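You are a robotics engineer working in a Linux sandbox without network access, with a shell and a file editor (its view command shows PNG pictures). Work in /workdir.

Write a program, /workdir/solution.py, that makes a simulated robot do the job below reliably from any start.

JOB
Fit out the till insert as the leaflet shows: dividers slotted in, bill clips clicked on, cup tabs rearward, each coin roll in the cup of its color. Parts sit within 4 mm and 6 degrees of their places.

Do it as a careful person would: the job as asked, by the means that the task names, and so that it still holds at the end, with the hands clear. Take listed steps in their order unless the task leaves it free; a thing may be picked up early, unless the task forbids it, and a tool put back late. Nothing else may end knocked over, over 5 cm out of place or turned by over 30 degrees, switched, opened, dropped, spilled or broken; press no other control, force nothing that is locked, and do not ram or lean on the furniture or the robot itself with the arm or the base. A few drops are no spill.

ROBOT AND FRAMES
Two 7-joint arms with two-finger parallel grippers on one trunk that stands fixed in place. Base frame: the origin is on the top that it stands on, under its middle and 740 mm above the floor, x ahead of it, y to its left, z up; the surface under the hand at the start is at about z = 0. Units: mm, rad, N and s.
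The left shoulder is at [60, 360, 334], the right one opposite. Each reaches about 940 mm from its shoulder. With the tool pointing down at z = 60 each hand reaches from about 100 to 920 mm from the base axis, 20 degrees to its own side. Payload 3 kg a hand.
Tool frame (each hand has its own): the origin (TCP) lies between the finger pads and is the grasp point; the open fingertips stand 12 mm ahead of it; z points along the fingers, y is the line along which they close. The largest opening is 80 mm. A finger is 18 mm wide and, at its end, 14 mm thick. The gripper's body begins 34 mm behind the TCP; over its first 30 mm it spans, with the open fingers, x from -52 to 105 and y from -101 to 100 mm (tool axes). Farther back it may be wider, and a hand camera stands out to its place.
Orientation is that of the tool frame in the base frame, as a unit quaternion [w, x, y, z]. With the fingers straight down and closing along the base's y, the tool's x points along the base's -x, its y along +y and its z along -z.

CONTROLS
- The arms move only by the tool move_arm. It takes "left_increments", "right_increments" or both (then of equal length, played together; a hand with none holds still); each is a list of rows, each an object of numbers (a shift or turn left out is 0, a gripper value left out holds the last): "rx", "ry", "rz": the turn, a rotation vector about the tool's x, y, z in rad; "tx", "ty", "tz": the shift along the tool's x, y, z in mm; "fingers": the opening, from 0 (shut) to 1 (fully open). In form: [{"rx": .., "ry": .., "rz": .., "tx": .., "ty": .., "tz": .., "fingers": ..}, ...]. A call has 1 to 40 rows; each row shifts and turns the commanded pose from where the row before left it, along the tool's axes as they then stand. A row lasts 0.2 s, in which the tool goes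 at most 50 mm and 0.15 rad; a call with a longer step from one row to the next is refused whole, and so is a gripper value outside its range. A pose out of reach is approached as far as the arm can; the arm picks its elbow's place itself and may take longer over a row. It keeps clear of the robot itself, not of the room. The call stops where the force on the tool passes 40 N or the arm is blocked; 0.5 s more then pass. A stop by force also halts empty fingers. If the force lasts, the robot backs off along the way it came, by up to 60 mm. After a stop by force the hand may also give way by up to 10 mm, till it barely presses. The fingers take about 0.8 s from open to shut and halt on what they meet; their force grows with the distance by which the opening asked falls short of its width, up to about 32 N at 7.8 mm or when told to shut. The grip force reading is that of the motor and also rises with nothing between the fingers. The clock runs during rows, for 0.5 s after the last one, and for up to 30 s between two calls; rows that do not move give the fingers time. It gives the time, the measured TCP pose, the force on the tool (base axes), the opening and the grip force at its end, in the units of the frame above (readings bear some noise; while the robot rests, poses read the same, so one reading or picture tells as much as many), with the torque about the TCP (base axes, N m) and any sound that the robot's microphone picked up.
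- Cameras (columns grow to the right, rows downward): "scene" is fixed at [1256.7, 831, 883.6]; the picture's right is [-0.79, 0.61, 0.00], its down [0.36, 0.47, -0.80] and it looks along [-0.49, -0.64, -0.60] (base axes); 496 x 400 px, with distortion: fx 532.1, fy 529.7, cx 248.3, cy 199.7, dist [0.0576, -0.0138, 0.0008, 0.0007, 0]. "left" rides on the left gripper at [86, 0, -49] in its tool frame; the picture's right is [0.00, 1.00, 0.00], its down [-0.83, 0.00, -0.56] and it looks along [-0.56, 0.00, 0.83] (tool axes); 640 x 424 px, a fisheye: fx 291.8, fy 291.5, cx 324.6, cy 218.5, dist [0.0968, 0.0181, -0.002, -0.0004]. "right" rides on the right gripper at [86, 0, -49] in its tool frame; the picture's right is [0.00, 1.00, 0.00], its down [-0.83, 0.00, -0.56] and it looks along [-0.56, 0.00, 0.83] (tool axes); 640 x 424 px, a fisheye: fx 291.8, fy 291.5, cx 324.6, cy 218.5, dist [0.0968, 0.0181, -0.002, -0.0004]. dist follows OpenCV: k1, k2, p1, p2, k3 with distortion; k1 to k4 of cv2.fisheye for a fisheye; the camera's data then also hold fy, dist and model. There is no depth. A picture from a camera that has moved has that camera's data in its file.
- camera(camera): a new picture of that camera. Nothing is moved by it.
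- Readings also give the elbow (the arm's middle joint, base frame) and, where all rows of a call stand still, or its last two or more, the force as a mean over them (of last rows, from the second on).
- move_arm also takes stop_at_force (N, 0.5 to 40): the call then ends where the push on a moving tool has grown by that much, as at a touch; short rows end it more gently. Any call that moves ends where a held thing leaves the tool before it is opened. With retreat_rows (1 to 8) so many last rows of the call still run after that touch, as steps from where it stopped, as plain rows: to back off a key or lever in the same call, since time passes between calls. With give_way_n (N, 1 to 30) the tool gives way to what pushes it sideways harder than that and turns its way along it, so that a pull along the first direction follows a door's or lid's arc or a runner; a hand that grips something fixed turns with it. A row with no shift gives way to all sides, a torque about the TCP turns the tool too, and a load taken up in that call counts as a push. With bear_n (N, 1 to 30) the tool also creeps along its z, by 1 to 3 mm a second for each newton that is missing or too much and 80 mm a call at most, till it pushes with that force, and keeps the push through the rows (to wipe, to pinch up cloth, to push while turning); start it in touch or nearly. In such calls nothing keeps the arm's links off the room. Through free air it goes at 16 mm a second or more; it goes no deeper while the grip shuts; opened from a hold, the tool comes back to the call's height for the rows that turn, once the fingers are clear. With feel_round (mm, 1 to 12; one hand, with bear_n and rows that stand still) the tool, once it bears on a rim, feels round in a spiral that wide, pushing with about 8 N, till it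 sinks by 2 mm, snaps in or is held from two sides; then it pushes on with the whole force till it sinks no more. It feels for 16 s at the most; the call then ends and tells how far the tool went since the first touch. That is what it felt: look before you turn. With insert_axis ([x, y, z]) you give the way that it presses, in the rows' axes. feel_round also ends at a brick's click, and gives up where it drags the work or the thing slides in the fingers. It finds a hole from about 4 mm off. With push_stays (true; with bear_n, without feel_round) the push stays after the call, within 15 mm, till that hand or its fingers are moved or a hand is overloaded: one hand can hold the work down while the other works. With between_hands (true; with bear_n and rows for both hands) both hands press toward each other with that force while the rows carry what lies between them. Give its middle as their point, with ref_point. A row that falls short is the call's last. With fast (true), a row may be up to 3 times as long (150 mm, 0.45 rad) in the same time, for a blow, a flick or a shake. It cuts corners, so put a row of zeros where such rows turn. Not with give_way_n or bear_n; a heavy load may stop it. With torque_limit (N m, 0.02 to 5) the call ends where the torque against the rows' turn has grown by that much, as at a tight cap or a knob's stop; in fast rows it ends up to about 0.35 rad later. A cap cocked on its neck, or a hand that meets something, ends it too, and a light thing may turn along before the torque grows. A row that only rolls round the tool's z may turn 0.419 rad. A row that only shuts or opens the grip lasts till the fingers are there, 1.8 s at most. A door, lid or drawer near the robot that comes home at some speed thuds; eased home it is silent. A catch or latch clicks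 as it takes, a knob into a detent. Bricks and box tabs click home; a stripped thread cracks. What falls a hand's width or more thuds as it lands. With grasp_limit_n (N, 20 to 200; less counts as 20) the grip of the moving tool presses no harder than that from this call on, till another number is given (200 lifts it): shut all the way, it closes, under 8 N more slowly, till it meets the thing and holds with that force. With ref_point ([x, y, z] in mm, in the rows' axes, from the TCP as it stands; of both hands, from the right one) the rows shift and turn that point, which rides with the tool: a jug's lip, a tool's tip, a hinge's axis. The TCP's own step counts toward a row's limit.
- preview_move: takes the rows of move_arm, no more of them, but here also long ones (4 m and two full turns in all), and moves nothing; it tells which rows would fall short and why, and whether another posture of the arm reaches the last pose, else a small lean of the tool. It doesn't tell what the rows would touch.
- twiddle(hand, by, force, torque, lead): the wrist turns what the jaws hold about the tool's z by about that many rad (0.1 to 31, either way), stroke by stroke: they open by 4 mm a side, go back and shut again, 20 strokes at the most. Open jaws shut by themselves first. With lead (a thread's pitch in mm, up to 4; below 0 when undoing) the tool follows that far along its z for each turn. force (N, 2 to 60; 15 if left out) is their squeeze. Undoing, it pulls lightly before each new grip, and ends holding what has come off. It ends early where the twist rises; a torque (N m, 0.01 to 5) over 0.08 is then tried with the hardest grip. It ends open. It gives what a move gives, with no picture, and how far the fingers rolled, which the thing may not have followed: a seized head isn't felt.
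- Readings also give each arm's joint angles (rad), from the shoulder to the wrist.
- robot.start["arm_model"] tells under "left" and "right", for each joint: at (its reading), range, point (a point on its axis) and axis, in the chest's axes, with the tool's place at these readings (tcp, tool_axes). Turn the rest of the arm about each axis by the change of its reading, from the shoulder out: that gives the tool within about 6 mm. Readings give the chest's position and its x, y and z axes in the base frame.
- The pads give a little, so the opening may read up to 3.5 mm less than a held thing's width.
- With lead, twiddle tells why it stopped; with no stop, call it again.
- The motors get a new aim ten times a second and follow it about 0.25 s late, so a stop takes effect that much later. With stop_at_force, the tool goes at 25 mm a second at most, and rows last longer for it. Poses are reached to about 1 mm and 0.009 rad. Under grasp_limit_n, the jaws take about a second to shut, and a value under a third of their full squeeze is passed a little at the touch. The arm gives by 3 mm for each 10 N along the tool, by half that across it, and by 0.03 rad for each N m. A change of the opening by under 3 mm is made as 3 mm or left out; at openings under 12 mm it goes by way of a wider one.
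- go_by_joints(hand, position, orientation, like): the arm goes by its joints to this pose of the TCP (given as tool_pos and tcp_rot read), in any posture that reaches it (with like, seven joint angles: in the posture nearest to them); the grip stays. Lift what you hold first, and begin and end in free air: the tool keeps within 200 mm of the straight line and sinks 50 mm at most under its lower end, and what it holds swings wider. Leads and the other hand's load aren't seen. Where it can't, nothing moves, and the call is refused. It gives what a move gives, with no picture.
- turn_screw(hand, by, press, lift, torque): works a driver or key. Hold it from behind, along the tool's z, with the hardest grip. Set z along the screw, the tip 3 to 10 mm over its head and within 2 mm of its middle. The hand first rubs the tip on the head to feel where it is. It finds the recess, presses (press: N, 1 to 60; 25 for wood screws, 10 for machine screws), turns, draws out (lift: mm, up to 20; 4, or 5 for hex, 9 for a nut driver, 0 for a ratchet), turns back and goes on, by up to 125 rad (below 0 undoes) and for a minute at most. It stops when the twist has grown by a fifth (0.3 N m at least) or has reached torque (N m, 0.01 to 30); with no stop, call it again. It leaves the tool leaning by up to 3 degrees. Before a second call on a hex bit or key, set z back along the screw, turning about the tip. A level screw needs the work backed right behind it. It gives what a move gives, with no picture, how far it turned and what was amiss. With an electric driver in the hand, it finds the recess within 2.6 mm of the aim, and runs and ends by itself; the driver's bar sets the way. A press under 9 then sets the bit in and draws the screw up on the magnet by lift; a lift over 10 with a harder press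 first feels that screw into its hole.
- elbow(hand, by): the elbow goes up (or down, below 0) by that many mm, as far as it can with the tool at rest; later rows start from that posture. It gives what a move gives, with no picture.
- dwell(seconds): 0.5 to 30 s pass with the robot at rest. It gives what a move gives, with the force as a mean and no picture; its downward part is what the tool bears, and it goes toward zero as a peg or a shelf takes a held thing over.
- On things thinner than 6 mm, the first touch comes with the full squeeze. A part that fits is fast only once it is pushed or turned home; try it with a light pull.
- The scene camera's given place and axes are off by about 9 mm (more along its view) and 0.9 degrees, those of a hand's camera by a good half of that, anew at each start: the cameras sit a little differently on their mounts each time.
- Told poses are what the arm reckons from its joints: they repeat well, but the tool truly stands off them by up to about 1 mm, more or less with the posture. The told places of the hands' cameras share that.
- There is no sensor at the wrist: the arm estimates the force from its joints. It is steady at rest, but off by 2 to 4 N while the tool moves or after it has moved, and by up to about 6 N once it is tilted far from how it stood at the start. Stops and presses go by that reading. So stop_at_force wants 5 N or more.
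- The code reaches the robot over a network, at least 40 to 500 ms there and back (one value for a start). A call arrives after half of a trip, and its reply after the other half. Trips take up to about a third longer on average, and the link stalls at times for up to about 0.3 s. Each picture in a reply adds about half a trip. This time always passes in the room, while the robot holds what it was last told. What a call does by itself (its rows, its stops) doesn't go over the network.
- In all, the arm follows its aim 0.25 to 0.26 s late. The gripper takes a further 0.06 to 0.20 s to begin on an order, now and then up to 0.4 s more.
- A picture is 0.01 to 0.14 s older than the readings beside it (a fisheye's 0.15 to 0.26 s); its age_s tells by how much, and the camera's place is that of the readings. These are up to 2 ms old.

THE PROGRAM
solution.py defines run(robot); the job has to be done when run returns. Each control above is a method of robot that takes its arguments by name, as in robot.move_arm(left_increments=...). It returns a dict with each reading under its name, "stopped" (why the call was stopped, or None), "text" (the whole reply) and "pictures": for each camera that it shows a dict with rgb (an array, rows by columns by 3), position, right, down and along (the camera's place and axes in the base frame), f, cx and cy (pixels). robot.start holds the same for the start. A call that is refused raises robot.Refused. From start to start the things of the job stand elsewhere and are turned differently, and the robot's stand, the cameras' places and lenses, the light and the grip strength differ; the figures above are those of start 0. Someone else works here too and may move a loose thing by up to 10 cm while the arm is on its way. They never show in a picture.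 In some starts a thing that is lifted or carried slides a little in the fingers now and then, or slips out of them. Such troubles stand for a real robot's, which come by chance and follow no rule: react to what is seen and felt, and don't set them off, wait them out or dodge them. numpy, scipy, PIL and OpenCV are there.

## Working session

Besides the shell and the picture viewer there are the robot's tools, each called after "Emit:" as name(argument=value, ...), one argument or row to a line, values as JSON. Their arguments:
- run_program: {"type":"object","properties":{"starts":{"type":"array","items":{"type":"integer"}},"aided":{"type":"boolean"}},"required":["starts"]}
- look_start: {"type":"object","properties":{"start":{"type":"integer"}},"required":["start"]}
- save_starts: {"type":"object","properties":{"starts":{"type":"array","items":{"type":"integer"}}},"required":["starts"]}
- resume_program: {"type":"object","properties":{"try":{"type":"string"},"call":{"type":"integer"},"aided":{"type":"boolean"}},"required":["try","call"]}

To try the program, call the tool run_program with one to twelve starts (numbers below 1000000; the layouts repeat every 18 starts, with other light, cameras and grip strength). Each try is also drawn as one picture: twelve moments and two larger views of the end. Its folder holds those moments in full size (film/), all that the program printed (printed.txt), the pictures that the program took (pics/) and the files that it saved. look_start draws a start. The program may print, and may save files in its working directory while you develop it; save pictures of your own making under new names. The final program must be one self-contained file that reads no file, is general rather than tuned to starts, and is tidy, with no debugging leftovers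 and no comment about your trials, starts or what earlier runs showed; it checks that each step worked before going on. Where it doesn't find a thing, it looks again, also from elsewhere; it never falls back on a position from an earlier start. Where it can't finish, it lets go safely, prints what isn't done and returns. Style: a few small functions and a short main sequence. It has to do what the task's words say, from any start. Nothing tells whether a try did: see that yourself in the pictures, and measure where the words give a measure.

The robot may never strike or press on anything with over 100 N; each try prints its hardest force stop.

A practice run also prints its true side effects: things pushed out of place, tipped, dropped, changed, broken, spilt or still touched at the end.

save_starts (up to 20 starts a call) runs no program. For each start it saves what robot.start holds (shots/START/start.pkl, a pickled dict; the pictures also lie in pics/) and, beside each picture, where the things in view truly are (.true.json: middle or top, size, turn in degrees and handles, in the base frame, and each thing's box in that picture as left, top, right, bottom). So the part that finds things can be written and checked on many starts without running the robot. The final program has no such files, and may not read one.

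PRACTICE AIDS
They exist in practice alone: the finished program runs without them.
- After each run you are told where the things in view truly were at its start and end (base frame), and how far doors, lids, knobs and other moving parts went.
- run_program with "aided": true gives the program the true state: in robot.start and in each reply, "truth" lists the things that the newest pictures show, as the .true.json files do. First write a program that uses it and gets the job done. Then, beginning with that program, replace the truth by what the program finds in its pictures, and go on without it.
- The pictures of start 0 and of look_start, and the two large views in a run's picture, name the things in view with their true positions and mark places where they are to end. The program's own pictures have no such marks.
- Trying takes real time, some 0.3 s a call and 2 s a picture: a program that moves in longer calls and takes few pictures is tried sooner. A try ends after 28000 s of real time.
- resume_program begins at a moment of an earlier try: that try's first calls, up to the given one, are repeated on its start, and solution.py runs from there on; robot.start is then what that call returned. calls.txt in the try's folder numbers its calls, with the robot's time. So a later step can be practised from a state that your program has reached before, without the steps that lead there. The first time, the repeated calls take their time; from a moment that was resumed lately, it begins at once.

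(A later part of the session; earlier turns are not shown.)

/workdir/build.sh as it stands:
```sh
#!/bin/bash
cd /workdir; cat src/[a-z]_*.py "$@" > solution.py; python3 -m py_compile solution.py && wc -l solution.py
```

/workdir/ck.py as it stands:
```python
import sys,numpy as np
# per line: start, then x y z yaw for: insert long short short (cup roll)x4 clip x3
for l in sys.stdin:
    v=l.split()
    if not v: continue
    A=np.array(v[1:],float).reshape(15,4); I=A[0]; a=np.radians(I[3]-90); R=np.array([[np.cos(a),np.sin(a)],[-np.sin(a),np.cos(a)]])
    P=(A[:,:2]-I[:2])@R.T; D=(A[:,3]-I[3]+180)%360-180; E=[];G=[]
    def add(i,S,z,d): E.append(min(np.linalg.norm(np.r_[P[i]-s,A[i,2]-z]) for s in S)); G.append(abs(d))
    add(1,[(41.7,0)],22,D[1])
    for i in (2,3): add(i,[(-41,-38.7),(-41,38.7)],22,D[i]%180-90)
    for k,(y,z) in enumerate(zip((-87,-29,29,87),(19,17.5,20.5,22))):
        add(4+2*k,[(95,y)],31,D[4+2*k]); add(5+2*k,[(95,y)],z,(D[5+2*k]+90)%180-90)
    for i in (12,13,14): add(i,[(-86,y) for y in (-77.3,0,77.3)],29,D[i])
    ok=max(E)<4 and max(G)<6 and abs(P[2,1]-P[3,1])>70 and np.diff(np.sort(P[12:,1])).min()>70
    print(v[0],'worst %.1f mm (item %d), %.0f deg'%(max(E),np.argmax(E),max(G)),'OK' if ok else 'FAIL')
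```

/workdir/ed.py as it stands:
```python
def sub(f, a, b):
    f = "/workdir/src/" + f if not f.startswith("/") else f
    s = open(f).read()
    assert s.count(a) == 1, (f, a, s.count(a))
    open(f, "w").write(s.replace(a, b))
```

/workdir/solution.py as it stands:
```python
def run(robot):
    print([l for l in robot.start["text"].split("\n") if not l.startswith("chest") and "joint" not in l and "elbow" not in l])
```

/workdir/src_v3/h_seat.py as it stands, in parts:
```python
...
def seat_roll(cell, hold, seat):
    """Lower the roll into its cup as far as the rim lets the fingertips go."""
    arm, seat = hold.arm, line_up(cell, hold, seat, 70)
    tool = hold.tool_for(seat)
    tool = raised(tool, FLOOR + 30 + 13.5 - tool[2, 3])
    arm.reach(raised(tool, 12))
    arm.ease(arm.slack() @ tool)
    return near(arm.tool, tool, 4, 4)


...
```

Emit:
resume_program(
  try="046_start1046",
  call=455,
)

```text
start 1046: the program ran to its end; ended at 696 s after 0 calls; force stops 0; side effects: till nickel roll is still touched; picture: runs/055_start1046/film.png
truly, at the start (base frame, mm): till insert middle [543.0, 69.0, 22.0], turned 90.0 degrees; long divider middle [447.0, 350.0, 22.0], turned 90.0 degrees; short divider middle [605.0, 239.0, 22.0], turned -180.0 degrees; short divider middle [605.0, 279.0, 22.0], turned -180.0 degrees; nickel cup middle [578.0, -213.0, 31.0], turned 104.0 degrees; nickel roll middle [470.0, -148.0, 15.0], turned 90.0 degrees; dime cup middle [582.0, -311.0, 31.0], turned 66.0 degrees; dime roll middle [524.0, 451.0, 13.0], turned 90.0 degrees; quarter cup middle [465.0, -325.0, 31.0], turned 92.0 degrees; quarter roll middle [521.0, 342.0, 16.0], turned 130.0 degrees; dollar cup middle [465.0, -237.0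, 31.0], turned 95.0 degrees; dollar roll middle [600.0, -148.0, 18.0], turned 90.0 degrees; bill clip middle [640.0, 337.0, 27.0], turned 90.0 degrees; bill clip middle [640.0, 395.0, 27.0], turned 90.0 degrees; bill clip middle [639.0, 453.0, 27.0], turned 90.0 degrees; coin cup tray middle [530.0, -240.0, 6.0], turned 90.0 degrees
truly, at the end (base frame, mm): till insert middle [542.0, 69.0, 22.0], turned 90.0 degrees; long divider middle [584.0, 69.0, 22.0], turned 90.0 degrees; short divider middle [502.0, 30.0, 22.0], turned -180.0 degrees; short divider middle [502.0, 108.0, 22.0], turned -180.0 degrees; nickel cup middle [637.0, -18.0, 31.0], turned 90.0 degrees; nickel roll middle [636.0, -19.0, 41.0], turned -90.0 degrees; dime cup middle [636.0, 40.0, 31.0], turned 90.0 degrees; dime roll middle [524.0, 451.0, 14.0], turned 90.0 degrees; quarter cup middle [636.0, 98.0, 31.0], turned 90.0 degrees; quarter roll middle [520.0, 341.0, 17.0], turned 130.0 degrees; dollar cup middle [637.0, 157.0, 31.0], turned 90.0 degrees; dollar roll middle [600.0, -148.0, 18.0], turned 90.0 degrees; bill clip middle [456.0, -8.0, 29.0], turned 90.0 degrees; bill clip middle [456.0, 69.0, 29.0], turned 90.0 degrees; bill clip middle [456.0, 147.0, 29.0], turned 91.0 degrees; coin cup tray middle [530.0, -240.0, 6.0], turned 90.0 degrees
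['time: 695.8', 'left_tool_pos: [450.4, 450.1, 300.3]', 'left_tcp_rot: [0.001, 0.343, 0.939, -0.001]', 'left_wrist_force: [0.3, -0.7, 1.1]', 'left_torque: [0.11, 0.04, -0.04]', 'left_grip_width: 79.9', 'left_grip_force: 0.1', 'right_tool_pos: [637.0, -18.5, 48.3]', 'right_tcp_rot: [-0.003, 0.002, 1.0, 0.003]', 'right_wrist_force: [0.8, -0.8, 0.1]', 'right_torque: [0.08, 0.21, -0.1]', 'right_grip_width: 21.8', 'right_grip_force: 30.6']
```

Emit:
resume_program(
  try="046_start1046",
  call=456,
)

```text
start 1046: the program ran to its end; ended at 697 s after 0 calls; force stops 1, the hardest at 40 N; side effects: till is still touched; picture: runs/056_start1046/film.png
truly, at the start (base frame, mm): till insert middle [543.0, 69.0, 22.0], turned 90.0 degrees; long divider middle [447.0, 350.0, 22.0], turned 90.0 degrees; short divider middle [605.0, 239.0, 22.0], turned -180.0 degrees; short divider middle [605.0, 279.0, 22.0], turned -180.0 degrees; nickel cup middle [578.0, -213.0, 31.0], turned 104.0 degrees; nickel roll middle [470.0, -148.0, 15.0], turned 90.0 degrees; dime cup middle [582.0, -311.0, 31.0], turned 66.0 degrees; dime roll middle [524.0, 451.0, 13.0], turned 90.0 degrees; quarter cup middle [465.0, -325.0, 31.0], turned 92.0 degrees; quarter roll middle [521.0, 342.0, 16.0], turned 130.0 degrees; dollar cup middle [465.0, -237.0, 31.0], turned 95.0 degrees; dollar roll middle [600.0, -148.0, 18.0], turned 90.0 degrees; bill clip middle [640.0, 337.0, 27.0], turned 90.0 degrees; bill clip middle [640.0, 395.0, 27.0], turned 90.0 degrees; bill clip middle [639.0, 453.0, 27.0], turned 90.0 degrees; coin cup tray middle [530.0, -240.0, 6.0], turned 90.0 degrees
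truly, at the end (base frame, mm): till insert middle [542.0, 69.0, 21.0], turned 90.0 degrees; long divider middle [584.0, 69.0, 22.0], turned 90.0 degrees; short divider middle [502.0, 30.0, 22.0], turned -180.0 degrees; short divider middle [502.0, 108.0, 22.0], turned -180.0 degrees; nickel cup middle [637.0, -18.0, 31.0], turned 90.0 degrees; nickel roll middle [636.0, -19.0, 19.0], turned -90.0 degrees; dime cup middle [636.0, 39.0, 31.0], turned 90.0 degrees; dime roll middle [524.0, 451.0, 14.0], turned 90.0 degrees; quarter cup middle [636.0, 98.0, 31.0], turned 90.0 degrees; quarter roll middle [520.0, 341.0, 17.0], turned 130.0 degrees; dollar cup middle [637.0, 156.0, 31.0], turned 90.0 degrees; dollar roll middle [600.0, -148.0, 18.0], turned 90.0 degrees; bill clip middle [456.0, -8.0, 29.0], turned 90.0 degrees; bill clip middle [456.0, 69.0, 29.0], turned 90.0 degrees; bill clip middle [456.0, 147.0, 29.0], turned 91.0 degrees; coin cup tray middle [530.0, -240.0, 6.0], turned 90.0 degrees
['time: 696.7', 'left_tool_pos: [450.3, 450.1, 300.3]', 'left_tcp_rot: [0.001, 0.343, 0.939, -0.001]', 'left_wrist_force: [0.2, -0.7, 1.0]', 'left_mean force: [0.19, -0.7, 1.05]', 'left_torque: [0.09, 0.01, -0.09]', 'left_grip_width: 79.9', 'left_grip_force: 0.1', 'right_tool_pos: [637.8, -18.3, 47.9]', 'right_tcp_rot: [-0.003, 0.002, 1.0, 0.002]', 'right_wrist_force: [0.8, -0.5, 1.9]', 'right_mean force: [0.72, -0.5, 1.51]', 'right_torque: [-0.03, 0.18, -0.07]', 'right_grip_width: 30.7', 'right_grip_force: 0.1', 'stops so far: 1, the hardest at 40 N', 'stopped in row 1 (right hand): the force on the tool passed its limit at 40 N (the readings are from after the stop); the commanded pose is now the measured one']
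```

```bash
cd /workdir; python3 - <<'E'
from ed import sub
sub("h_seat.py", '''    """Lower the roll into its cup as far as the rim lets the fingertips go."""''', '''    """Lower the roll into its cup, with the fingertips just high enough to open over the insert's wall."""''')
sub("h_seat.py", "FLOOR + 30 + 13.5 - tool[2, 3]", "WALL_TOP + 14.5 - tool[2, 3]")
E
./build.sh; cp solution.py final_v4.py; diff final_v3.py final_v4.py; rm -rf src_v4; cp -r src src_v4
```

```text
1368 solution.py
1257c1257
<     """Lower the roll into its cup as far as the rim lets the fingertips go."""
---
>     """Lower the roll into its cup, with the fingertips just high enough to open over the insert's wall."""
1260c1260
<     tool = raised(tool, FLOOR + 30 + 13.5 - tool[2, 3])
---
>     tool = raised(tool, WALL_TOP + 14.5 - tool[2, 3])
```

Emit:
run_program(
  starts=[1045,1047,1048,1049,1050,1064],
)

```text
start 1045: the program ran to its end; ended at 1017 s after 658 calls; force stops 0; side effects: none; picture: runs/057_start1045/film.png
truly, at the start (base frame, mm): till insert middle [538.0, 52.0, 22.0], turned 91.0 degrees; long divider middle [415.0, 340.0, 22.0], turned 91.0 degrees; short divider middle [574.0, 230.0, 22.0], turned -179.0 degrees; short divider middle [574.0, 270.0, 22.0], turned -179.0 degrees; nickel cup middle [582.0, -242.0, 31.0], turned 83.0 degrees; nickel roll middle [462.0, -145.0, 15.0], turned 87.0 degrees; dime cup middle [577.0, -329.0, 31.0], turned 86.0 degrees; dime roll middle [491.0, 441.0, 13.0], turned 91.0 degrees; quarter cup middle [447.0, -322.0, 31.0], turned 89.0 degrees; quarter roll middle [494.0, 365.0, 16.0], turned -10.0 degrees; dollar cup middle [461.0, -220.0, 31.0], turned -99.0 degrees; dollar roll middle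 [592.0, -153.0, 18.0], turned 87.0 degrees; bill clip middle [506.0, 305.0, 14.0], turned -150.0 degrees; bill clip middle [615.0, 357.0, 14.0], turned -89.0 degrees; bill clip middle [602.0, 483.0, 11.0], turned 161.0 degrees; divider tray middle [533.0, 342.0, 17.0], turned 91.0 degrees
truly, at the end (base frame, mm): till insert middle [538.0, 53.0, 22.0], turned 91.0 degrees; long divider middle [580.0, 54.0, 22.0], turned 91.0 degrees; short divider middle [497.0, 91.0, 22.0], turned -179.0 degrees; short divider middle [498.0, 13.0, 22.0], turned -179.0 degrees; nickel cup middle [634.0, -33.0, 31.0], turned 91.0 degrees; nickel roll middle [635.0, -32.0, 19.0], turned -89.0 degrees; dime cup middle [634.0, 26.0, 31.0], turned 91.0 degrees; dime roll middle [633.0, 26.0, 18.0], turned 91.0 degrees; quarter cup middle [631.0, 83.0, 31.0], turned 91.0 degrees; quarter roll middle [631.0, 84.0, 20.0], turned 91.0 degrees; dollar cup middle [631.0, 142.0, 31.0], turned 91.0 degrees; dollar roll middle [631.0, 142.0, 22.0], turned 91.0 degrees; bill clip middle [454.0, -26.0, 29.0], turned 91.0 degrees; bill clip middle [451.0, 129.0, 29.0], turned 91.0 degrees; bill clip middle [452.0, 52.0, 29.0], turned 91.0 degrees; divider tray middle [533.0, 341.0, 17.0], turned 91.0 degrees
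Done.

start 1047: the program ran to its end; ended at 1061 s after 683 calls; force stops 0; side effects: none; picture: runs/057_start1047/film.png
truly, at the start (base frame, mm): till insert middle [512.0, -56.0, 22.0], turned 86.0 degrees; long divider middle [364.0, 241.0, 22.0], turned 92.0 degrees; short divider middle [525.0, 135.0, 22.0], turned -178.0 degrees; short divider middle [524.0, 175.0, 22.0], turned -178.0 degrees; nickel cup middle [545.0, -337.0, 31.0], turned 86.0 degrees; nickel roll middle [420.0, -248.0, 15.0], turned 90.0 degrees; dime cup middle [530.0, -430.0, 31.0], turned 85.0 degrees; dime roll middle [438.0, 344.0, 13.0], turned 92.0 degrees; quarter cup middle [415.0, -425.0, 31.0], turned 92.0 degrees; quarter roll middle [419.0, 220.0, 16.0], turned 175.0 degrees; dollar cup middle [415.0, -337.0, 31.0], turned 95.0 degrees; dollar roll middle [550.0, -248.0, 18.0], turned 90.0 degrees; bill clip middle [557.0, 233.0, 27.0], turned 92.0 degrees; bill clip middle [578.0, 295.0, 14.0], turned 24.0 degrees; bill clip middle [624.0, 352.0, 19.0], turned -178.0 degrees; divider tray middle [481.0, 245.0, 17.0], turned 92.0 degrees
truly, at the end (base frame, mm): till insert middle [509.0, -57.0, 22.0], turned 87.0 degrees; long divider middle [551.0, -60.0, 22.0], turned 87.0 degrees; short divider middle [472.0, -16.0, 22.0], turned 176.0 degrees; short divider middle [466.0, -94.0, 22.0], turned 177.0 degrees; nickel cup middle [598.0, -149.0, 31.0], turned 86.0 degrees; nickel roll middle [599.0, -149.0, 19.0], turned -93.0 degrees; dime cup middle [601.0, -93.0, 31.0], turned 86.0 degrees; dime roll middle [600.0, -91.0, 17.0], turned 86.0 degrees; quarter cup middle [605.0, -34.0, 31.0], turned 87.0 degrees; quarter roll middle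 [604.0, -35.0, 20.0], turned -94.0 degrees; dollar cup middle [609.0, 25.0, 31.0], turned 87.0 degrees; dollar roll middle [610.0, 26.0, 22.0], turned 87.0 degrees; bill clip middle [418.0, -129.0, 29.0], turned 87.0 degrees; bill clip middle [428.0, 25.0, 29.0], turned 86.0 degrees; bill clip middle [423.0, -53.0, 29.0], turned 86.0 degrees; coin cup tray middle [480.0, -340.0, 6.0], turned 90.0 degrees
Trying again: the blue roll is not in the hand.
Done.

start 1048: the program ran to its end; ended at 951 s after 604 calls; force stops 0; side effects: none; picture: runs/057_start1048/film.png
truly, at the start (base frame, mm): till insert middle [504.0, 51.0, 22.0], turned 91.0 degrees; long divider middle [413.0, 340.0, 22.0], turned 90.0 degrees; short divider middle [570.0, 228.0, 22.0], turned -180.0 degrees; short divider middle [570.0, 268.0, 22.0], turned -180.0 degrees; nickel cup middle [609.0, -239.0, 31.0], turned 82.0 degrees; nickel roll middle [489.0, -142.0, 15.0], turned 86.0 degrees; dime cup middle [603.0, -327.0, 31.0], turned 85.0 degrees; dime roll middle [490.0, 440.0, 13.0], turned 90.0 degrees; quarter cup middle [473.0, -319.0, 31.0], turned 88.0 degrees; quarter roll middle [482.0, 353.0, 16.0], turned -169.0 degrees; dollar cup middle [479.0, -231.0, 31.0], turned 91.0 degrees; dollar roll middle [619.0, -151.0, 18.0], turned 86.0 degrees; bill clip middle [605.0, 325.0, 27.0], turned 90.0 degrees; bill clip middle [605.0, 383.0, 27.0], turned 90.0 degrees; bill clip middle [639.0, 544.0, 10.0], turned 17.0 degrees; divider tray middle [530.0, 340.0, 17.0], turned 90.0 degrees
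truly, at the end (base frame, mm): till insert middle [502.0, 52.0, 22.0], turned 91.0 degrees; long divider middle [545.0, 53.0, 22.0], turned 91.0 degrees; short divider middle [462.0, 90.0, 22.0], turned -179.0 degrees; short divider middle [462.0, 12.0, 22.0], turned -179.0 degrees; nickel cup middle [598.0, -33.0, 31.0], turned 91.0 degrees; nickel roll middle [598.0, -34.0, 19.0], turned 90.0 degrees; dime cup middle [597.0, 24.0, 31.0], turned 90.0 degrees; dime roll middle [597.0, 24.0, 17.0], turned 91.0 degrees; quarter cup middle [596.0, 83.0, 31.0], turned 91.0 degrees; quarter roll middle [596.0, 83.0, 21.0], turned -90.0 degrees; dollar cup middle [596.0, 140.0, 31.0], turned 90.0 degrees; dollar roll middle [596.0, 140.0, 22.0], turned 90.0 degrees; bill clip middle [417.0, -26.0, 29.0], turned 91.0 degrees; bill clip middle [416.0, 51.0, 29.0], turned 91.0 degrees; bill clip middle [415.0, 128.0, 29.0], turned 91.0 degrees; divider tray middle [530.0, 339.0, 17.0], turned 90.0 degrees
Done.

start 1049: the program ran to its end; ended at 1046 s after 656 calls; force stops 0; side effects: none; picture: runs/057_start1049/film.png
truly, at the start (base frame, mm): till insert middle [507.0, 47.0, 22.0], turned 92.0 degrees; long divider middle [430.0, 338.0, 22.0], turned 91.0 degrees; short divider middle [589.0, 228.0, 22.0], turned -179.0 degrees; short divider middle [589.0, 268.0, 22.0], turned -179.0 degrees; nickel cup middle [595.0, -237.0, 31.0], turned 86.0 degrees; nickel roll middle [470.0, -148.0, 15.0], turned 90.0 degrees; dime cup middle [595.0, -325.0, 31.0], turned 89.0 degrees; dime roll middle [509.0, 323.0, 13.0], turned -113.0 degrees; quarter cup middle [465.0, -325.0, 31.0], turned 92.0 degrees; quarter roll middle [507.0,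 379.0, 16.0], turned 91.0 degrees; dollar cup middle [465.0, -237.0, 31.0], turned 95.0 degrees; dollar roll middle [600.0, -148.0, 18.0], turned 90.0 degrees; bill clip middle [623.0, 325.0, 27.0], turned 91.0 degrees; bill clip middle [623.0, 383.0, 27.0], turned 91.0 degrees; bill clip middle [562.0, 476.0, 19.0], turned -14.0 degrees; divider tray middle [548.0, 339.0, 17.0], turned 91.0 degrees
truly, at the end (base frame, mm): till insert middle [507.0, 49.0, 22.0], turned 91.0 degrees; long divider middle [549.0, 49.0, 22.0], turned 91.0 degrees; short divider middle [466.0, 85.0, 22.0], turned -179.0 degrees; short divider middle [467.0, 8.0, 22.0], turned -179.0 degrees; nickel cup middle [604.0, -36.0, 31.0], turned 92.0 degrees; nickel roll middle [603.0, -36.0, 19.0], turned 92.0 degrees; dime cup middle [601.0, 23.0, 31.0], turned 92.0 degrees; dime roll middle [601.0, 21.0, 17.0], turned -88.0 degrees; quarter cup middle [600.0, 80.0, 31.0], turned 92.0 degrees; quarter roll middle [600.0, 81.0, 20.0], turned 91.0 degrees; dollar cup middle [599.0, 138.0, 31.0], turned 91.0 degrees; dollar roll middle [598.0, 138.0, 22.0], turned 91.0 degrees; bill clip middle [423.0, -31.0, 29.0], turned 92.0 degrees; bill clip middle [421.0, 46.0, 29.0], turned 92.0 degrees; bill clip middle [419.0, 123.0, 29.0], turned 91.0 degrees; divider tray middle [547.0, 339.0, 17.0], turned 91.0 degrees
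Trying again: the blue cup is not where it was.
Done.

start 1050: the program ran to its end; ended at 1140 s after 733 calls; force stops 0; side effects: none; picture: runs/057_start1050/film.png
truly, at the start (base frame, mm): till insert middle [470.0, 14.0, 22.0], turned 93.0 degrees; long divider middle [360.0, 298.0, 22.0], turned 90.0 degrees; short divider middle [518.0, 187.0, 22.0], turned -180.0 degrees; short divider middle [518.0, 227.0, 22.0], turned -180.0 degrees; nickel cup middle [578.0, -282.0, 31.0], turned -68.0 degrees; nickel roll middle [446.0, -199.0, 15.0], turned 88.0 degrees; dime cup middle [566.0, -380.0, 31.0], turned 87.0 degrees; dime roll middle [436.0, 399.0, 13.0], turned 90.0 degrees; quarter cup middle [437.0, -376.0, 31.0], turned 90.0 degrees; quarter roll middle [437.0, 339.0, 16.0], turned 90.0 degrees; dollar cup middle [448.0, -274.0, 31.0], turned -14.0 degrees; dollar roll middle [564.0, -199.0, 18.0], turned -83.0 degrees; bill clip middle [447.0, 284.0, 14.0], turned -156.0 degrees; bill clip middle [560.0, 292.0, 14.0], turned 104.0 degrees; bill clip middle [630.0, 409.0, 18.0], turned -171.0 degrees; divider tray middle [477.0, 299.0, 17.0], turned 90.0 degrees
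truly, at the end (base frame, mm): till insert middle [470.0, 14.0, 22.0], turned 93.0 degrees; long divider middle [512.0, 17.0, 22.0], turned 93.0 degrees; short divider middle [428.0, 50.0, 22.0], turned -177.0 degrees; short divider middle [431.0, -26.0, 22.0], turned 3.0 degrees; nickel cup middle [568.0, -68.0, 31.0], turned 92.0 degrees; nickel roll middle [568.0, -67.0, 19.0], turned -87.0 degrees; dime cup middle [566.0, -10.0, 31.0], turned 93.0 degrees; dime roll middle [565.0, -10.0, 17.0], turned 93.0 degrees; quarter cup middle [562.0, 49.0, 31.0], turned 93.0 degrees; quarter roll middle [563.0, 49.0, 21.0], turned 93.0 degrees; dollar cup middle [557.0, 107.0, 31.0], turned 93.0 degrees; dollar roll middle [559.0, 108.0, 22.0], turned -87.0 degrees; bill clip middle [380.0, 87.0, 29.0], turned 93.0 degrees; bill clip middle [384.0, 10.0, 29.0], turned 93.0 degrees; bill clip middle [388.0, -67.0, 29.0], turned 93.0 degrees; divider tray middle [477.0, 299.0, 17.0], turned 90.0 degrees
Trying again: the clip is not where it was.
Done.

start 1064: the program ran to its end; ended at 960 s after 573 calls; force stops 0; side effects: none; picture: runs/057_start1064/film.png
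truly, at the start (base frame, mm): till insert middle [543.0, 69.0, 22.0], turned 90.0 degrees; long divider middle [447.0, 350.0, 22.0], turned 90.0 degrees; short divider middle [605.0, 239.0, 22.0], turned -180.0 degrees; short divider middle [605.0, 279.0, 22.0], turned -180.0 degrees; nickel cup middle [578.0, -213.0, 31.0], turned 104.0 degrees; nickel roll middle [470.0, -148.0, 15.0], turned 90.0 degrees; dime cup middle [582.0, -311.0, 31.0], turned 66.0 degrees; dime roll middle [524.0, 451.0, 13.0], turned 90.0 degrees; quarter cup middle [465.0, -325.0, 31.0], turned 92.0 degrees; quarter roll middle [521.0, 342.0, 16.0], turned 130.0 degrees; dollar cup middle [465.0, -237.0, 31.0], turned 95.0 degrees; dollar roll middle [600.0, -148.0, 18.0], turned 90.0 degrees; bill clip middle [640.0, 337.0, 27.0], turned 90.0 degrees; bill clip middle [640.0, 395.0, 27.0], turned 90.0 degrees; bill clip middle [639.0, 453.0, 27.0], turned 90.0 degrees; divider tray middle [564.0, 351.0, 17.0], turned 90.0 degrees
truly, at the end (base frame, mm): till insert middle [542.0, 70.0, 22.0], turned 90.0 degrees; long divider middle [585.0, 69.0, 22.0], turned 90.0 degrees; short divider middle [503.0, 109.0, 22.0], turned 180.0 degrees; short divider middle [502.0, 31.0, 22.0], turned 180.0 degrees; nickel cup middle [636.0, -17.0, 31.0], turned 90.0 degrees; nickel roll middle [636.0, -18.0, 19.0], turned 90.0 degrees; dime cup middle [636.0, 41.0, 31.0], turned 90.0 degrees; dime roll middle [637.0, 41.0, 18.0], turned 90.0 degrees; quarter cup middle [636.0, 99.0, 31.0], turned 90.0 degrees; quarter roll middle [636.0, 100.0, 21.0], turned -90.0 degrees; dollar cup middle [636.0, 157.0, 31.0], turned 90.0 degrees; dollar roll middle [637.0, 156.0, 22.0], turned 90.0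 degrees; bill clip middle [456.0, -7.0, 29.0], turned 89.0 degrees; bill clip middle [457.0, 148.0, 29.0], turned 90.0 degrees; bill clip middle [456.0, 71.0, 29.0], turned 90.0 degrees; divider tray middle [565.0, 350.0, 17.0], turned 90.0 degrees
Done.
```

```bash
cd /workdir; cat > ends_057.txt <<'E'
1045 538 53 22 91 580 54 22 91 497 91 22 -179 498 13 22 -179 634 -33 31 91 635 -32 19 -89 634 26 31 91 633 26 18 91 631 83 31 91 631 84 20 91 631 142 31 91 631 142 22 91 454 -26 29 91 451 129 29 91 452 52 29 91
1047 509 -57 22 87 551 -60 22 87 472 -16 22 176 466 -94 22 177 598 -149 31 86 599 -149 19 -93 601 -93 31 86 600 -91 17 86 605 -34 31 87 604 -35 20 -94 609 25 31 87 610 26 22 87 418 -129 29 87 428 25 29 86 423 -53 29 86
1048 502 52 22 91 545 53 22 91 462 90 22 -179 462 12 22 -179 598 -33 31 91 598 -34 19 90 597 24 31 90 597 24 17 91 596 83 31 91 596 83 21 -90 596 140 31 90 596 140 22 90 417 -26 29 91 416 51 29 91 415 128 29 91
1049 507 49 22 91 549 49 22 91 466 85 22 -179 467 8 22 -179 604 -36 31 92 603 -36 19 92 601 23 31 92 601 21 17 -88 600 80 31 92 600 81 20 91 599 138 31 91 598 138 22 91 423 -31 29 92 421 46 29 92 419 123 29 91
1050 470 14 22 93 512 17 22 93 428 50 22 -177 431 -26 22 3 568 -68 31 92 568 -67 19 -87 566 -10 31 93 565 -10 17 93 562 49 31 93 563 49 21 93 557 107 31 93 559 108 22 -87 380 87 29 93 384 10 29 93 388 -67 29 93
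1064 542 70 22 90 585 69 22 90 503 109 22 180 502 31 22 180 636 -17 31 90 636 -18 19 90 636 41 31 90 637 41 18 90 636 99 31 90 636 100 21 -90 636 157 31 90 637 156 22 90 456 -7 29 89 457 148 29 90 456 71 29 90
E
python3 ck.py < ends_057.txt
```

```text
1045 worst 1.6 mm (item 7), 0 deg OK
1047 worst 2.5 mm (item 8), 1 deg OK
1048 worst 1.7 mm (item 1), 1 deg OK
1049 worst 2.5 mm (item 10), 1 deg OK
1050 worst 3.5 mm (item 9), 1 deg OK
1064 worst 2.0 mm (item 1), 1 deg OK
```

Emit:
run_program(
  starts=[1051,1053,1055,1057,1059,1061],
)

```text
start 1051: the program ran to its end; ended at 1175 s after 698 calls; force stops 0; side effects: none; picture: runs/058_start1051/film.png
truly, at the start (base frame, mm): till insert middle [510.0, -44.0, 22.0], turned 90.0 degrees; long divider middle [412.0, 255.0, 22.0], turned 87.0 degrees; short divider middle [564.0, 136.0, 22.0], turned 177.0 degrees; short divider middle [566.0, 176.0, 22.0], turned 177.0 degrees; nickel cup middle [620.0, -327.0, 31.0], turned 93.0 degrees; nickel roll middle [470.0, -248.0, 15.0], turned 90.0 degrees; dime cup middle [595.0, -425.0, 31.0], turned 89.0 degrees; dime roll middle [485.0, 230.0, 13.0], turned -12.0 degrees; quarter cup middle [465.0, -425.0, 31.0], turned 92.0 degrees; quarter roll middle [491.0, 291.0, 16.0], turned 87.0 degrees; dollar cup middle [465.0, -337.0, 31.0], turned 95.0 degrees; dollar roll middle [600.0, -248.0, 18.0], turned 90.0 degrees; bill clip middle [604.0, 231.0, 27.0], turned 87.0 degrees; bill clip middle [650.0, 303.0, 14.0], turned 47.0 degrees; bill clip middle [561.0, 408.0, 16.0], turned -132.0 degrees; divider tray middle [529.0, 250.0, 17.0], turned 87.0 degrees
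truly, at the end (base frame, mm): till insert middle [510.0, -42.0, 22.0], turned 90.0 degrees; long divider middle [553.0, -43.0, 22.0], turned 89.0 degrees; short divider middle [469.0, -81.0, 22.0], turned -1.0 degrees; short divider middle [471.0, -3.0, 22.0], turned 180.0 degrees; nickel cup middle [604.0, -130.0, 31.0], turned 90.0 degrees; nickel roll middle [605.0, -131.0, 19.0], turned 89.0 degrees; dime cup middle [604.0, -72.0, 31.0], turned 90.0 degrees; dime roll middle [604.0, -73.0, 18.0], turned 90.0 degrees; quarter cup middle [606.0, -14.0, 31.0], turned 89.0 degrees; quarter roll middle [606.0, -15.0, 20.0], turned 90.0 degrees; dollar cup middle [606.0, 44.0, 31.0], turned 89.0 degrees; dollar roll middle [607.0, 43.0, 22.0], turned 89.0 degrees; bill clip middle [424.0, -119.0, 29.0], turned 90.0 degrees; bill clip middle [425.0, 36.0, 29.0], turned 90.0 degrees; bill clip middle [424.0, -42.0, 29.0], turned 89.0 degrees; coin cup tray middle [530.0, -340.0, 6.0], turned 90.0 degrees
Trying again: the short divider is not in the hand.
Done.

start 1053: the program ran to its end; ended at 1062 s after 672 calls; force stops 0; side effects: none; picture: runs/058_start1053/film.png
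truly, at the start (base frame, mm): till insert middle [512.0, 54.0, 22.0], turned 89.0 degrees; long divider middle [412.0, 377.0, 22.0], turned 81.0 degrees; short divider middle [551.0, 242.0, 22.0], turned 171.0 degrees; short divider middle [557.0, 282.0, 22.0], turned 171.0 degrees; nickel cup middle [599.0, -235.0, 31.0], turned 86.0 degrees; nickel roll middle [474.0, -146.0, 15.0], turned 90.0 degrees; dime cup middle [598.0, -323.0, 31.0], turned 89.0 degrees; dime roll middle [504.0, 464.0, 13.0], turned 81.0 degrees; quarter cup middle [468.0, -323.0, 31.0], turned 92.0 degrees; quarter roll middle [495.0, 405.0, 16.0], turned 81.0 degrees; dollar cup middle [471.0, -247.0, 31.0], turned 93.0 degrees; dollar roll middle [604.0, -146.0, 18.0], turned 90.0 degrees; bill clip middle [509.0, 324.0, 14.0], turned 138.0 degrees; bill clip middle [609.0, 390.0, 27.0], turned 81.0 degrees; bill clip middle [679.0, 487.0, 17.0], turned -112.0 degrees; divider tray middle [528.0, 359.0, 17.0], turned 81.0 degrees
truly, at the end (base frame, mm): till insert middle [510.0, 54.0, 22.0], turned 89.0 degrees; long divider middle [553.0, 52.0, 22.0], turned 89.0 degrees; short divider middle [470.0, 15.0, 22.0], turned 179.0 degrees; short divider middle [472.0, 93.0, 22.0], turned 179.0 degrees; nickel cup middle [603.0, -34.0, 31.0], turned 89.0 degrees; nickel roll middle [604.0, -35.0, 19.0], turned 89.0 degrees; dime cup middle [605.0, 23.0, 31.0], turned 89.0 degrees; dime roll middle [604.0, 23.0, 18.0], turned 89.0 degrees; quarter cup middle [605.0, 81.0, 31.0], turned 89.0 degrees; quarter roll middle [605.0, 81.0, 20.0], turned 89.0 degrees; dollar cup middle [607.0, 139.0, 31.0], turned 89.0 degrees; dollar roll middle [607.0, 139.0, 22.0], turned 89.0 degrees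; bill clip middle [424.0, 56.0, 29.0], turned 89.0 degrees; bill clip middle [423.0, -22.0, 29.0], turned 89.0 degrees; bill clip middle [426.0, 133.0, 29.0], turned 89.0 degrees; divider tray middle [528.0, 361.0, 17.0], turned 81.0 degrees
Trying again: the grey cup is not where it was.
Done.

start 1055: the program ran to its end; ended at 1113 s after 640 calls; force stops 0; side effects: none; picture: runs/058_start1055/film.png
truly, at the start (base frame, mm): till insert middle [509.0, 51.0, 22.0], turned 91.0 degrees; long divider middle [428.0, 363.0, 22.0], turned 87.0 degrees; short divider middle [581.0, 245.0, 22.0], turned 177.0 degrees; short divider middle [583.0, 284.0, 22.0], turned 177.0 degrees; nickel cup middle [603.0, -239.0, 31.0], turned 84.0 degrees; nickel roll middle [482.0, -145.0, 15.0], turned 88.0 degrees; dime cup middle [600.0, -327.0, 31.0], turned 87.0 degrees; dime roll middle [510.0, 460.0, 13.0], turned 87.0 degrees; quarter cup middle [438.0, -324.0, 31.0], turned -11.0 degrees; quarter roll middle [508.0, 400.0, 16.0], turned 87.0 degrees; dollar cup middle [473.0, -234.0, 31.0], turned 93.0 degrees; dollar roll middle [612.0, -151.0, 18.0], turned 88.0 degrees; bill clip middle [621.0, 340.0, 27.0], turned 87.0 degrees; bill clip middle [623.0, 398.0, 27.0], turned 87.0 degrees; bill clip middle [631.0, 459.0, 16.0], turned 71.0 degrees; divider tray middle [546.0, 358.0, 17.0], turned 87.0 degrees
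truly, at the end (base frame, mm): till insert middle [508.0, 54.0, 22.0], turned 91.0 degrees; long divider middle [550.0, 54.0, 22.0], turned 91.0 degrees; short divider middle [467.0, 91.0, 22.0], turned -179.0 degrees; short divider middle [469.0, 14.0, 22.0], turned -179.0 degrees; nickel cup middle [605.0, -30.0, 31.0], turned 92.0 degrees; nickel roll middle [604.0, -31.0, 19.0], turned -88.0 degrees; dime cup middle [603.0, 27.0, 31.0], turned 92.0 degrees; dime roll middle [603.0, 27.0, 18.0], turned 91.0 degrees; quarter cup middle [602.0, 85.0, 31.0], turned 92.0 degrees; quarter roll middle [601.0, 84.0, 20.0], turned 91.0 degrees; dollar cup middle [600.0, 143.0, 31.0], turned 92.0 degrees; dollar roll middle [601.0, 143.0, 22.0], turned 92.0 degrees; bill clip middle [424.0, -26.0, 29.0], turned 92.0 degrees; bill clip middle [422.0, 52.0, 29.0], turned 92.0 degrees; bill clip middle [420.0, 129.0, 29.0], turned 91.0 degrees; divider tray middle [546.0, 359.0, 17.0], turned 88.0 degrees
Trying again: the clip is not in the hand.
Done.

start 1057: the program ran to its end; ended at 1082 s after 675 calls; force stops 0; side effects: none; picture: runs/058_start1057/film.png
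truly, at the start (base frame, mm): till insert middle [524.0, -50.0, 22.0], turned 90.0 degrees; long divider middle [411.0, 228.0, 22.0], turned 91.0 degrees; short divider middle [571.0, 120.0, 22.0], turned -179.0 degrees; short divider middle [570.0, 160.0, 22.0], turned -179.0 degrees; nickel cup middle [610.0, -333.0, 31.0], turned -17.0 degrees; nickel roll middle [521.0, -216.0, 15.0], turned -88.0 degrees; dime cup middle [595.0, -425.0, 31.0], turned 89.0 degrees; dime roll middle [486.0, 330.0, 13.0], turned 91.0 degrees; quarter cup middle [465.0, -425.0, 31.0], turned 92.0 degrees; quarter roll middle [487.0, 270.0, 16.0], turned 91.0 degrees; dollar cup middle [465.0, -337.0, 31.0], turned 95.0 degrees; dollar roll middle [699.0, -249.0, 14.0], turned 178.0 degrees; bill clip middle [649.0, 207.0, 14.0], turned -102.0 degrees; bill clip middle [603.0, 276.0, 27.0], turned 91.0 degrees; bill clip middle [601.0, 334.0, 27.0], turned 91.0 degrees; divider tray middle [528.0, 231.0, 17.0], turned 91.0 degrees
truly, at the end (base frame, mm): till insert middle [521.0, -49.0, 22.0], turned 90.0 degrees; long divider middle [563.0, -50.0, 22.0], turned 90.0 degrees; short divider middle [480.0, -88.0, 22.0], turned 0.0 degrees; short divider middle [480.0, -10.0, 22.0], turned 180.0 degrees; nickel cup middle [614.0, -136.0, 31.0], turned 90.0 degrees; nickel roll middle [615.0, -134.0, 19.0], turned -90.0 degrees; dime cup middle [615.0, -79.0, 31.0], turned 90.0 degrees; dime roll middle [614.0, -79.0, 17.0], turned 89.0 degrees; quarter cup middle [616.0, -21.0, 31.0], turned 90.0 degrees; quarter roll middle [615.0, -21.0, 20.0], turned 89.0 degrees; dollar cup middle [617.0, 38.0, 31.0], turned 90.0 degrees; dollar roll middle [616.0, 37.0, 22.0], turned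 90.0 degrees; bill clip middle [435.0, 29.0, 29.0], turned 90.0 degrees; bill clip middle [434.0, -126.0, 29.0], turned 90.0 degrees; bill clip middle [435.0, -49.0, 29.0], turned 90.0 degrees; coin cup tray middle [530.0, -340.0, 6.0], turned 90.0 degrees
Trying again: the green cup is not where it was.
Done.

start 1059: the program ran to its end; ended at 861 s after 586 calls; force stops 0; side effects: none; picture: runs/058_start1059/film.png
truly, at the start (base frame, mm): till insert middle [512.0, 48.0, 22.0], turned 90.0 degrees; long divider middle [440.0, 359.0, 22.0], turned 83.0 degrees; short divider middle [583.0, 229.0, 22.0], turned 173.0 degrees; short divider middle [588.0, 269.0, 22.0], turned 173.0 degrees; nickel cup middle [615.0, -220.0, 31.0], turned 44.0 degrees; nickel roll middle [469.0, -142.0, 15.0], turned 90.0 degrees; dime cup middle [594.0, -319.0, 31.0], turned 89.0 degrees; dime roll middle [544.0, 471.0, 13.0], turned -90.0 degrees; quarter cup middle [464.0, -319.0, 31.0], turned 92.0 degrees; quarter roll middle [523.0, 332.0, 16.0], turned 58.0 degrees; dollar cup middle [464.0, -231.0, 31.0], turned 95.0 degrees; dollar roll middle [599.0, -142.0, 18.0], turned 90.0 degrees; bill clip middle [630.0, 321.0, 27.0], turned 83.0 degrees; bill clip middle [637.0, 379.0, 27.0], turned 83.0 degrees; bill clip middle [644.0, 437.0, 27.0], turned 83.0 degrees; divider tray middle [557.0, 345.0, 17.0], turned 83.0 degrees
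truly, at the end (base frame, mm): till insert middle [510.0, 51.0, 22.0], turned 90.0 degrees; long divider middle [552.0, 50.0, 22.0], turned 90.0 degrees; short divider middle [470.0, 12.0, 22.0], turned 180.0 degrees; short divider middle [470.0, 89.0, 22.0], turned 180.0 degrees; nickel cup middle [605.0, -36.0, 31.0], turned 90.0 degrees; nickel roll middle [605.0, -37.0, 19.0], turned -89.0 degrees; dime cup middle [604.0, 21.0, 31.0], turned 90.0 degrees; dime roll middle [604.0, 20.0, 17.0], turned -90.0 degrees; quarter cup middle [605.0, 79.0, 31.0], turned 89.0 degrees; quarter roll middle [604.0, 79.0, 20.0], turned 90.0 degrees; dollar cup middle [605.0, 136.0, 31.0], turned 90.0 degrees; dollar roll middle [606.0, 136.0, 22.0], turned 89.0 degrees; bill clip middle [424.0, -27.0, 29.0], turned 90.0 degrees; bill clip middle [424.0, 51.0, 29.0], turned 90.0 degrees; bill clip middle [424.0, 128.0, 29.0], turned 90.0 degrees; divider tray middle [557.0, 346.0, 17.0], turned 83.0 degrees
Done.

start 1061: the program ran to its end; ended at 1014 s after 644 calls; force stops 0; side effects: none; picture: runs/058_start1061/film.png
truly, at the start (base frame, mm): till insert middle [508.0, 44.0, 22.0], turned 90.0 degrees; long divider middle [442.0, 348.0, 22.0], turned 89.0 degrees; short divider middle [598.0, 232.0, 22.0], turned 179.0 degrees; short divider middle [598.0, 272.0, 22.0], turned 179.0 degrees; nickel cup middle [595.0, -237.0, 31.0], turned 86.0 degrees; nickel roll middle [470.0, -148.0, 15.0], turned 90.0 degrees; dime cup middle [595.0, -325.0, 31.0], turned 89.0 degrees; dime roll middle [522.0, 446.0, 13.0], turned 89.0 degrees; quarter cup middle [465.0, -325.0, 31.0], turned 92.0 degrees; quarter roll middle [521.0, 386.0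, 16.0], turned 89.0 degrees; dollar cup middle [468.0, -223.0, 31.0], turned 14.0 degrees; dollar roll middle [600.0, -148.0, 18.0], turned 90.0 degrees; bill clip middle [573.0, 336.0, 14.0], turned -99.0 degrees; bill clip middle [636.0, 387.0, 27.0], turned 89.0 degrees; bill clip middle [658.0, 427.0, 14.0], turned 25.0 degrees; divider tray middle [560.0, 345.0, 17.0], turned 89.0 degrees
truly, at the end (base frame, mm): till insert middle [507.0, 43.0, 22.0], turned 90.0 degrees; long divider middle [549.0, 44.0, 22.0], turned 90.0 degrees; short divider middle [467.0, 5.0, 22.0], turned -180.0 degrees; short divider middle [467.0, 82.0, 22.0], turned -180.0 degrees; nickel cup middle [602.0, -43.0, 31.0], turned 90.0 degrees; nickel roll middle [603.0, -43.0, 19.0], turned 91.0 degrees; dime cup middle [602.0, 14.0, 31.0], turned 90.0 degrees; dime roll middle [601.0, 14.0, 18.0], turned 90.0 degrees; quarter cup middle [602.0, 72.0, 31.0], turned 90.0 degrees; quarter roll middle [602.0, 73.0, 20.0], turned 90.0 degrees; dollar cup middle [601.0, 131.0, 31.0], turned 90.0 degrees; dollar roll middle [602.0, 130.0, 22.0], turned 90.0 degrees; bill clip middle [421.0, 43.0, 29.0], turned 91.0 degrees; bill clip middle [422.0, -34.0, 29.0], turned 90.0 degrees; bill clip middle [421.0, 120.0, 29.0], turned 90.0 degrees; divider tray middle [559.0, 345.0, 17.0], turned 89.0 degrees
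Done.
```

```bash
cd /workdir; cat > ends_058.txt <<'E'
1051 510 -42 22 90 553 -43 22 89 469 -81 22 -1 471 -3 22 180 604 -130 31 90 605 -131 19 89 604 -72 31 90 604 -73 18 90 606 -14 31 89 606 -15 20 90 606 44 31 89 607 43 22 89 424 -119 29 90 425 36 29 90 424 -42 29 89
1053 510 54 22 89 553 52 22 89 470 15 22 179 472 93 22 179 603 -34 31 89 604 -35 19 89 605 23 31 89 604 23 18 89 605 81 31 89 605 81 20 89 607 139 31 89 607 139 22 89 424 56 29 89 423 -22 29 89 426 133 29 89
1055 508 54 22 91 550 54 22 91 467 91 22 -179 469 14 22 -179 605 -30 31 92 604 -31 19 -88 603 27 31 92 603 27 18 91 602 85 31 92 601 84 20 91 600 143 31 92 601 143 22 92 424 -26 29 92 422 52 29 92 420 129 29 91
1057 521 -49 22 90 563 -50 22 90 480 -88 22 0 480 -10 22 180 614 -136 31 90 615 -134 19 -90 615 -79 31 90 614 -79 17 89 616 -21 31 90 615 -21 20 89 617 38 31 90 616 37 22 90 435 29 29 90 434 -126 29 90 435 -49 29 90
1059 510 51 22 90 552 50 22 90 470 12 22 180 470 89 22 180 605 -36 31 90 605 -37 19 -89 604 21 31 90 604 20 17 -90 605 79 31 89 604 79 20 90 605 136 31 90 606 136 22 89 424 -27 29 90 424 51 29 90 424 128 29 90
1061 507 43 22 90 549 44 22 90 467 5 22 -180 467 82 22 -180 602 -43 31 90 603 -43 19 91 602 14 31 90 601 14 18 90 602 72 31 90 602 73 20 90 601 131 31 90 602 130 22 90 421 43 29 91 422 -34 29 90 421 120 29 90
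E
python3 ck.py < ends_058.txt; cmp solution.py final_v4.py && cmp solution.py runs/058_start1061/solution.py && echo "solution.py is the tested file"
```

```text
1051 worst 2.8 mm (item 10), 1 deg OK
1053 worst 2.4 mm (item 2), 0 deg OK
1055 worst 1.7 mm (item 8), 1 deg OK
1057 worst 2.3 mm (item 6), 1 deg OK
1059 worst 2.3 mm (item 6), 1 deg OK
1061 worst 1.4 mm (item 4), 1 deg OK
solution.py is the tested file
```

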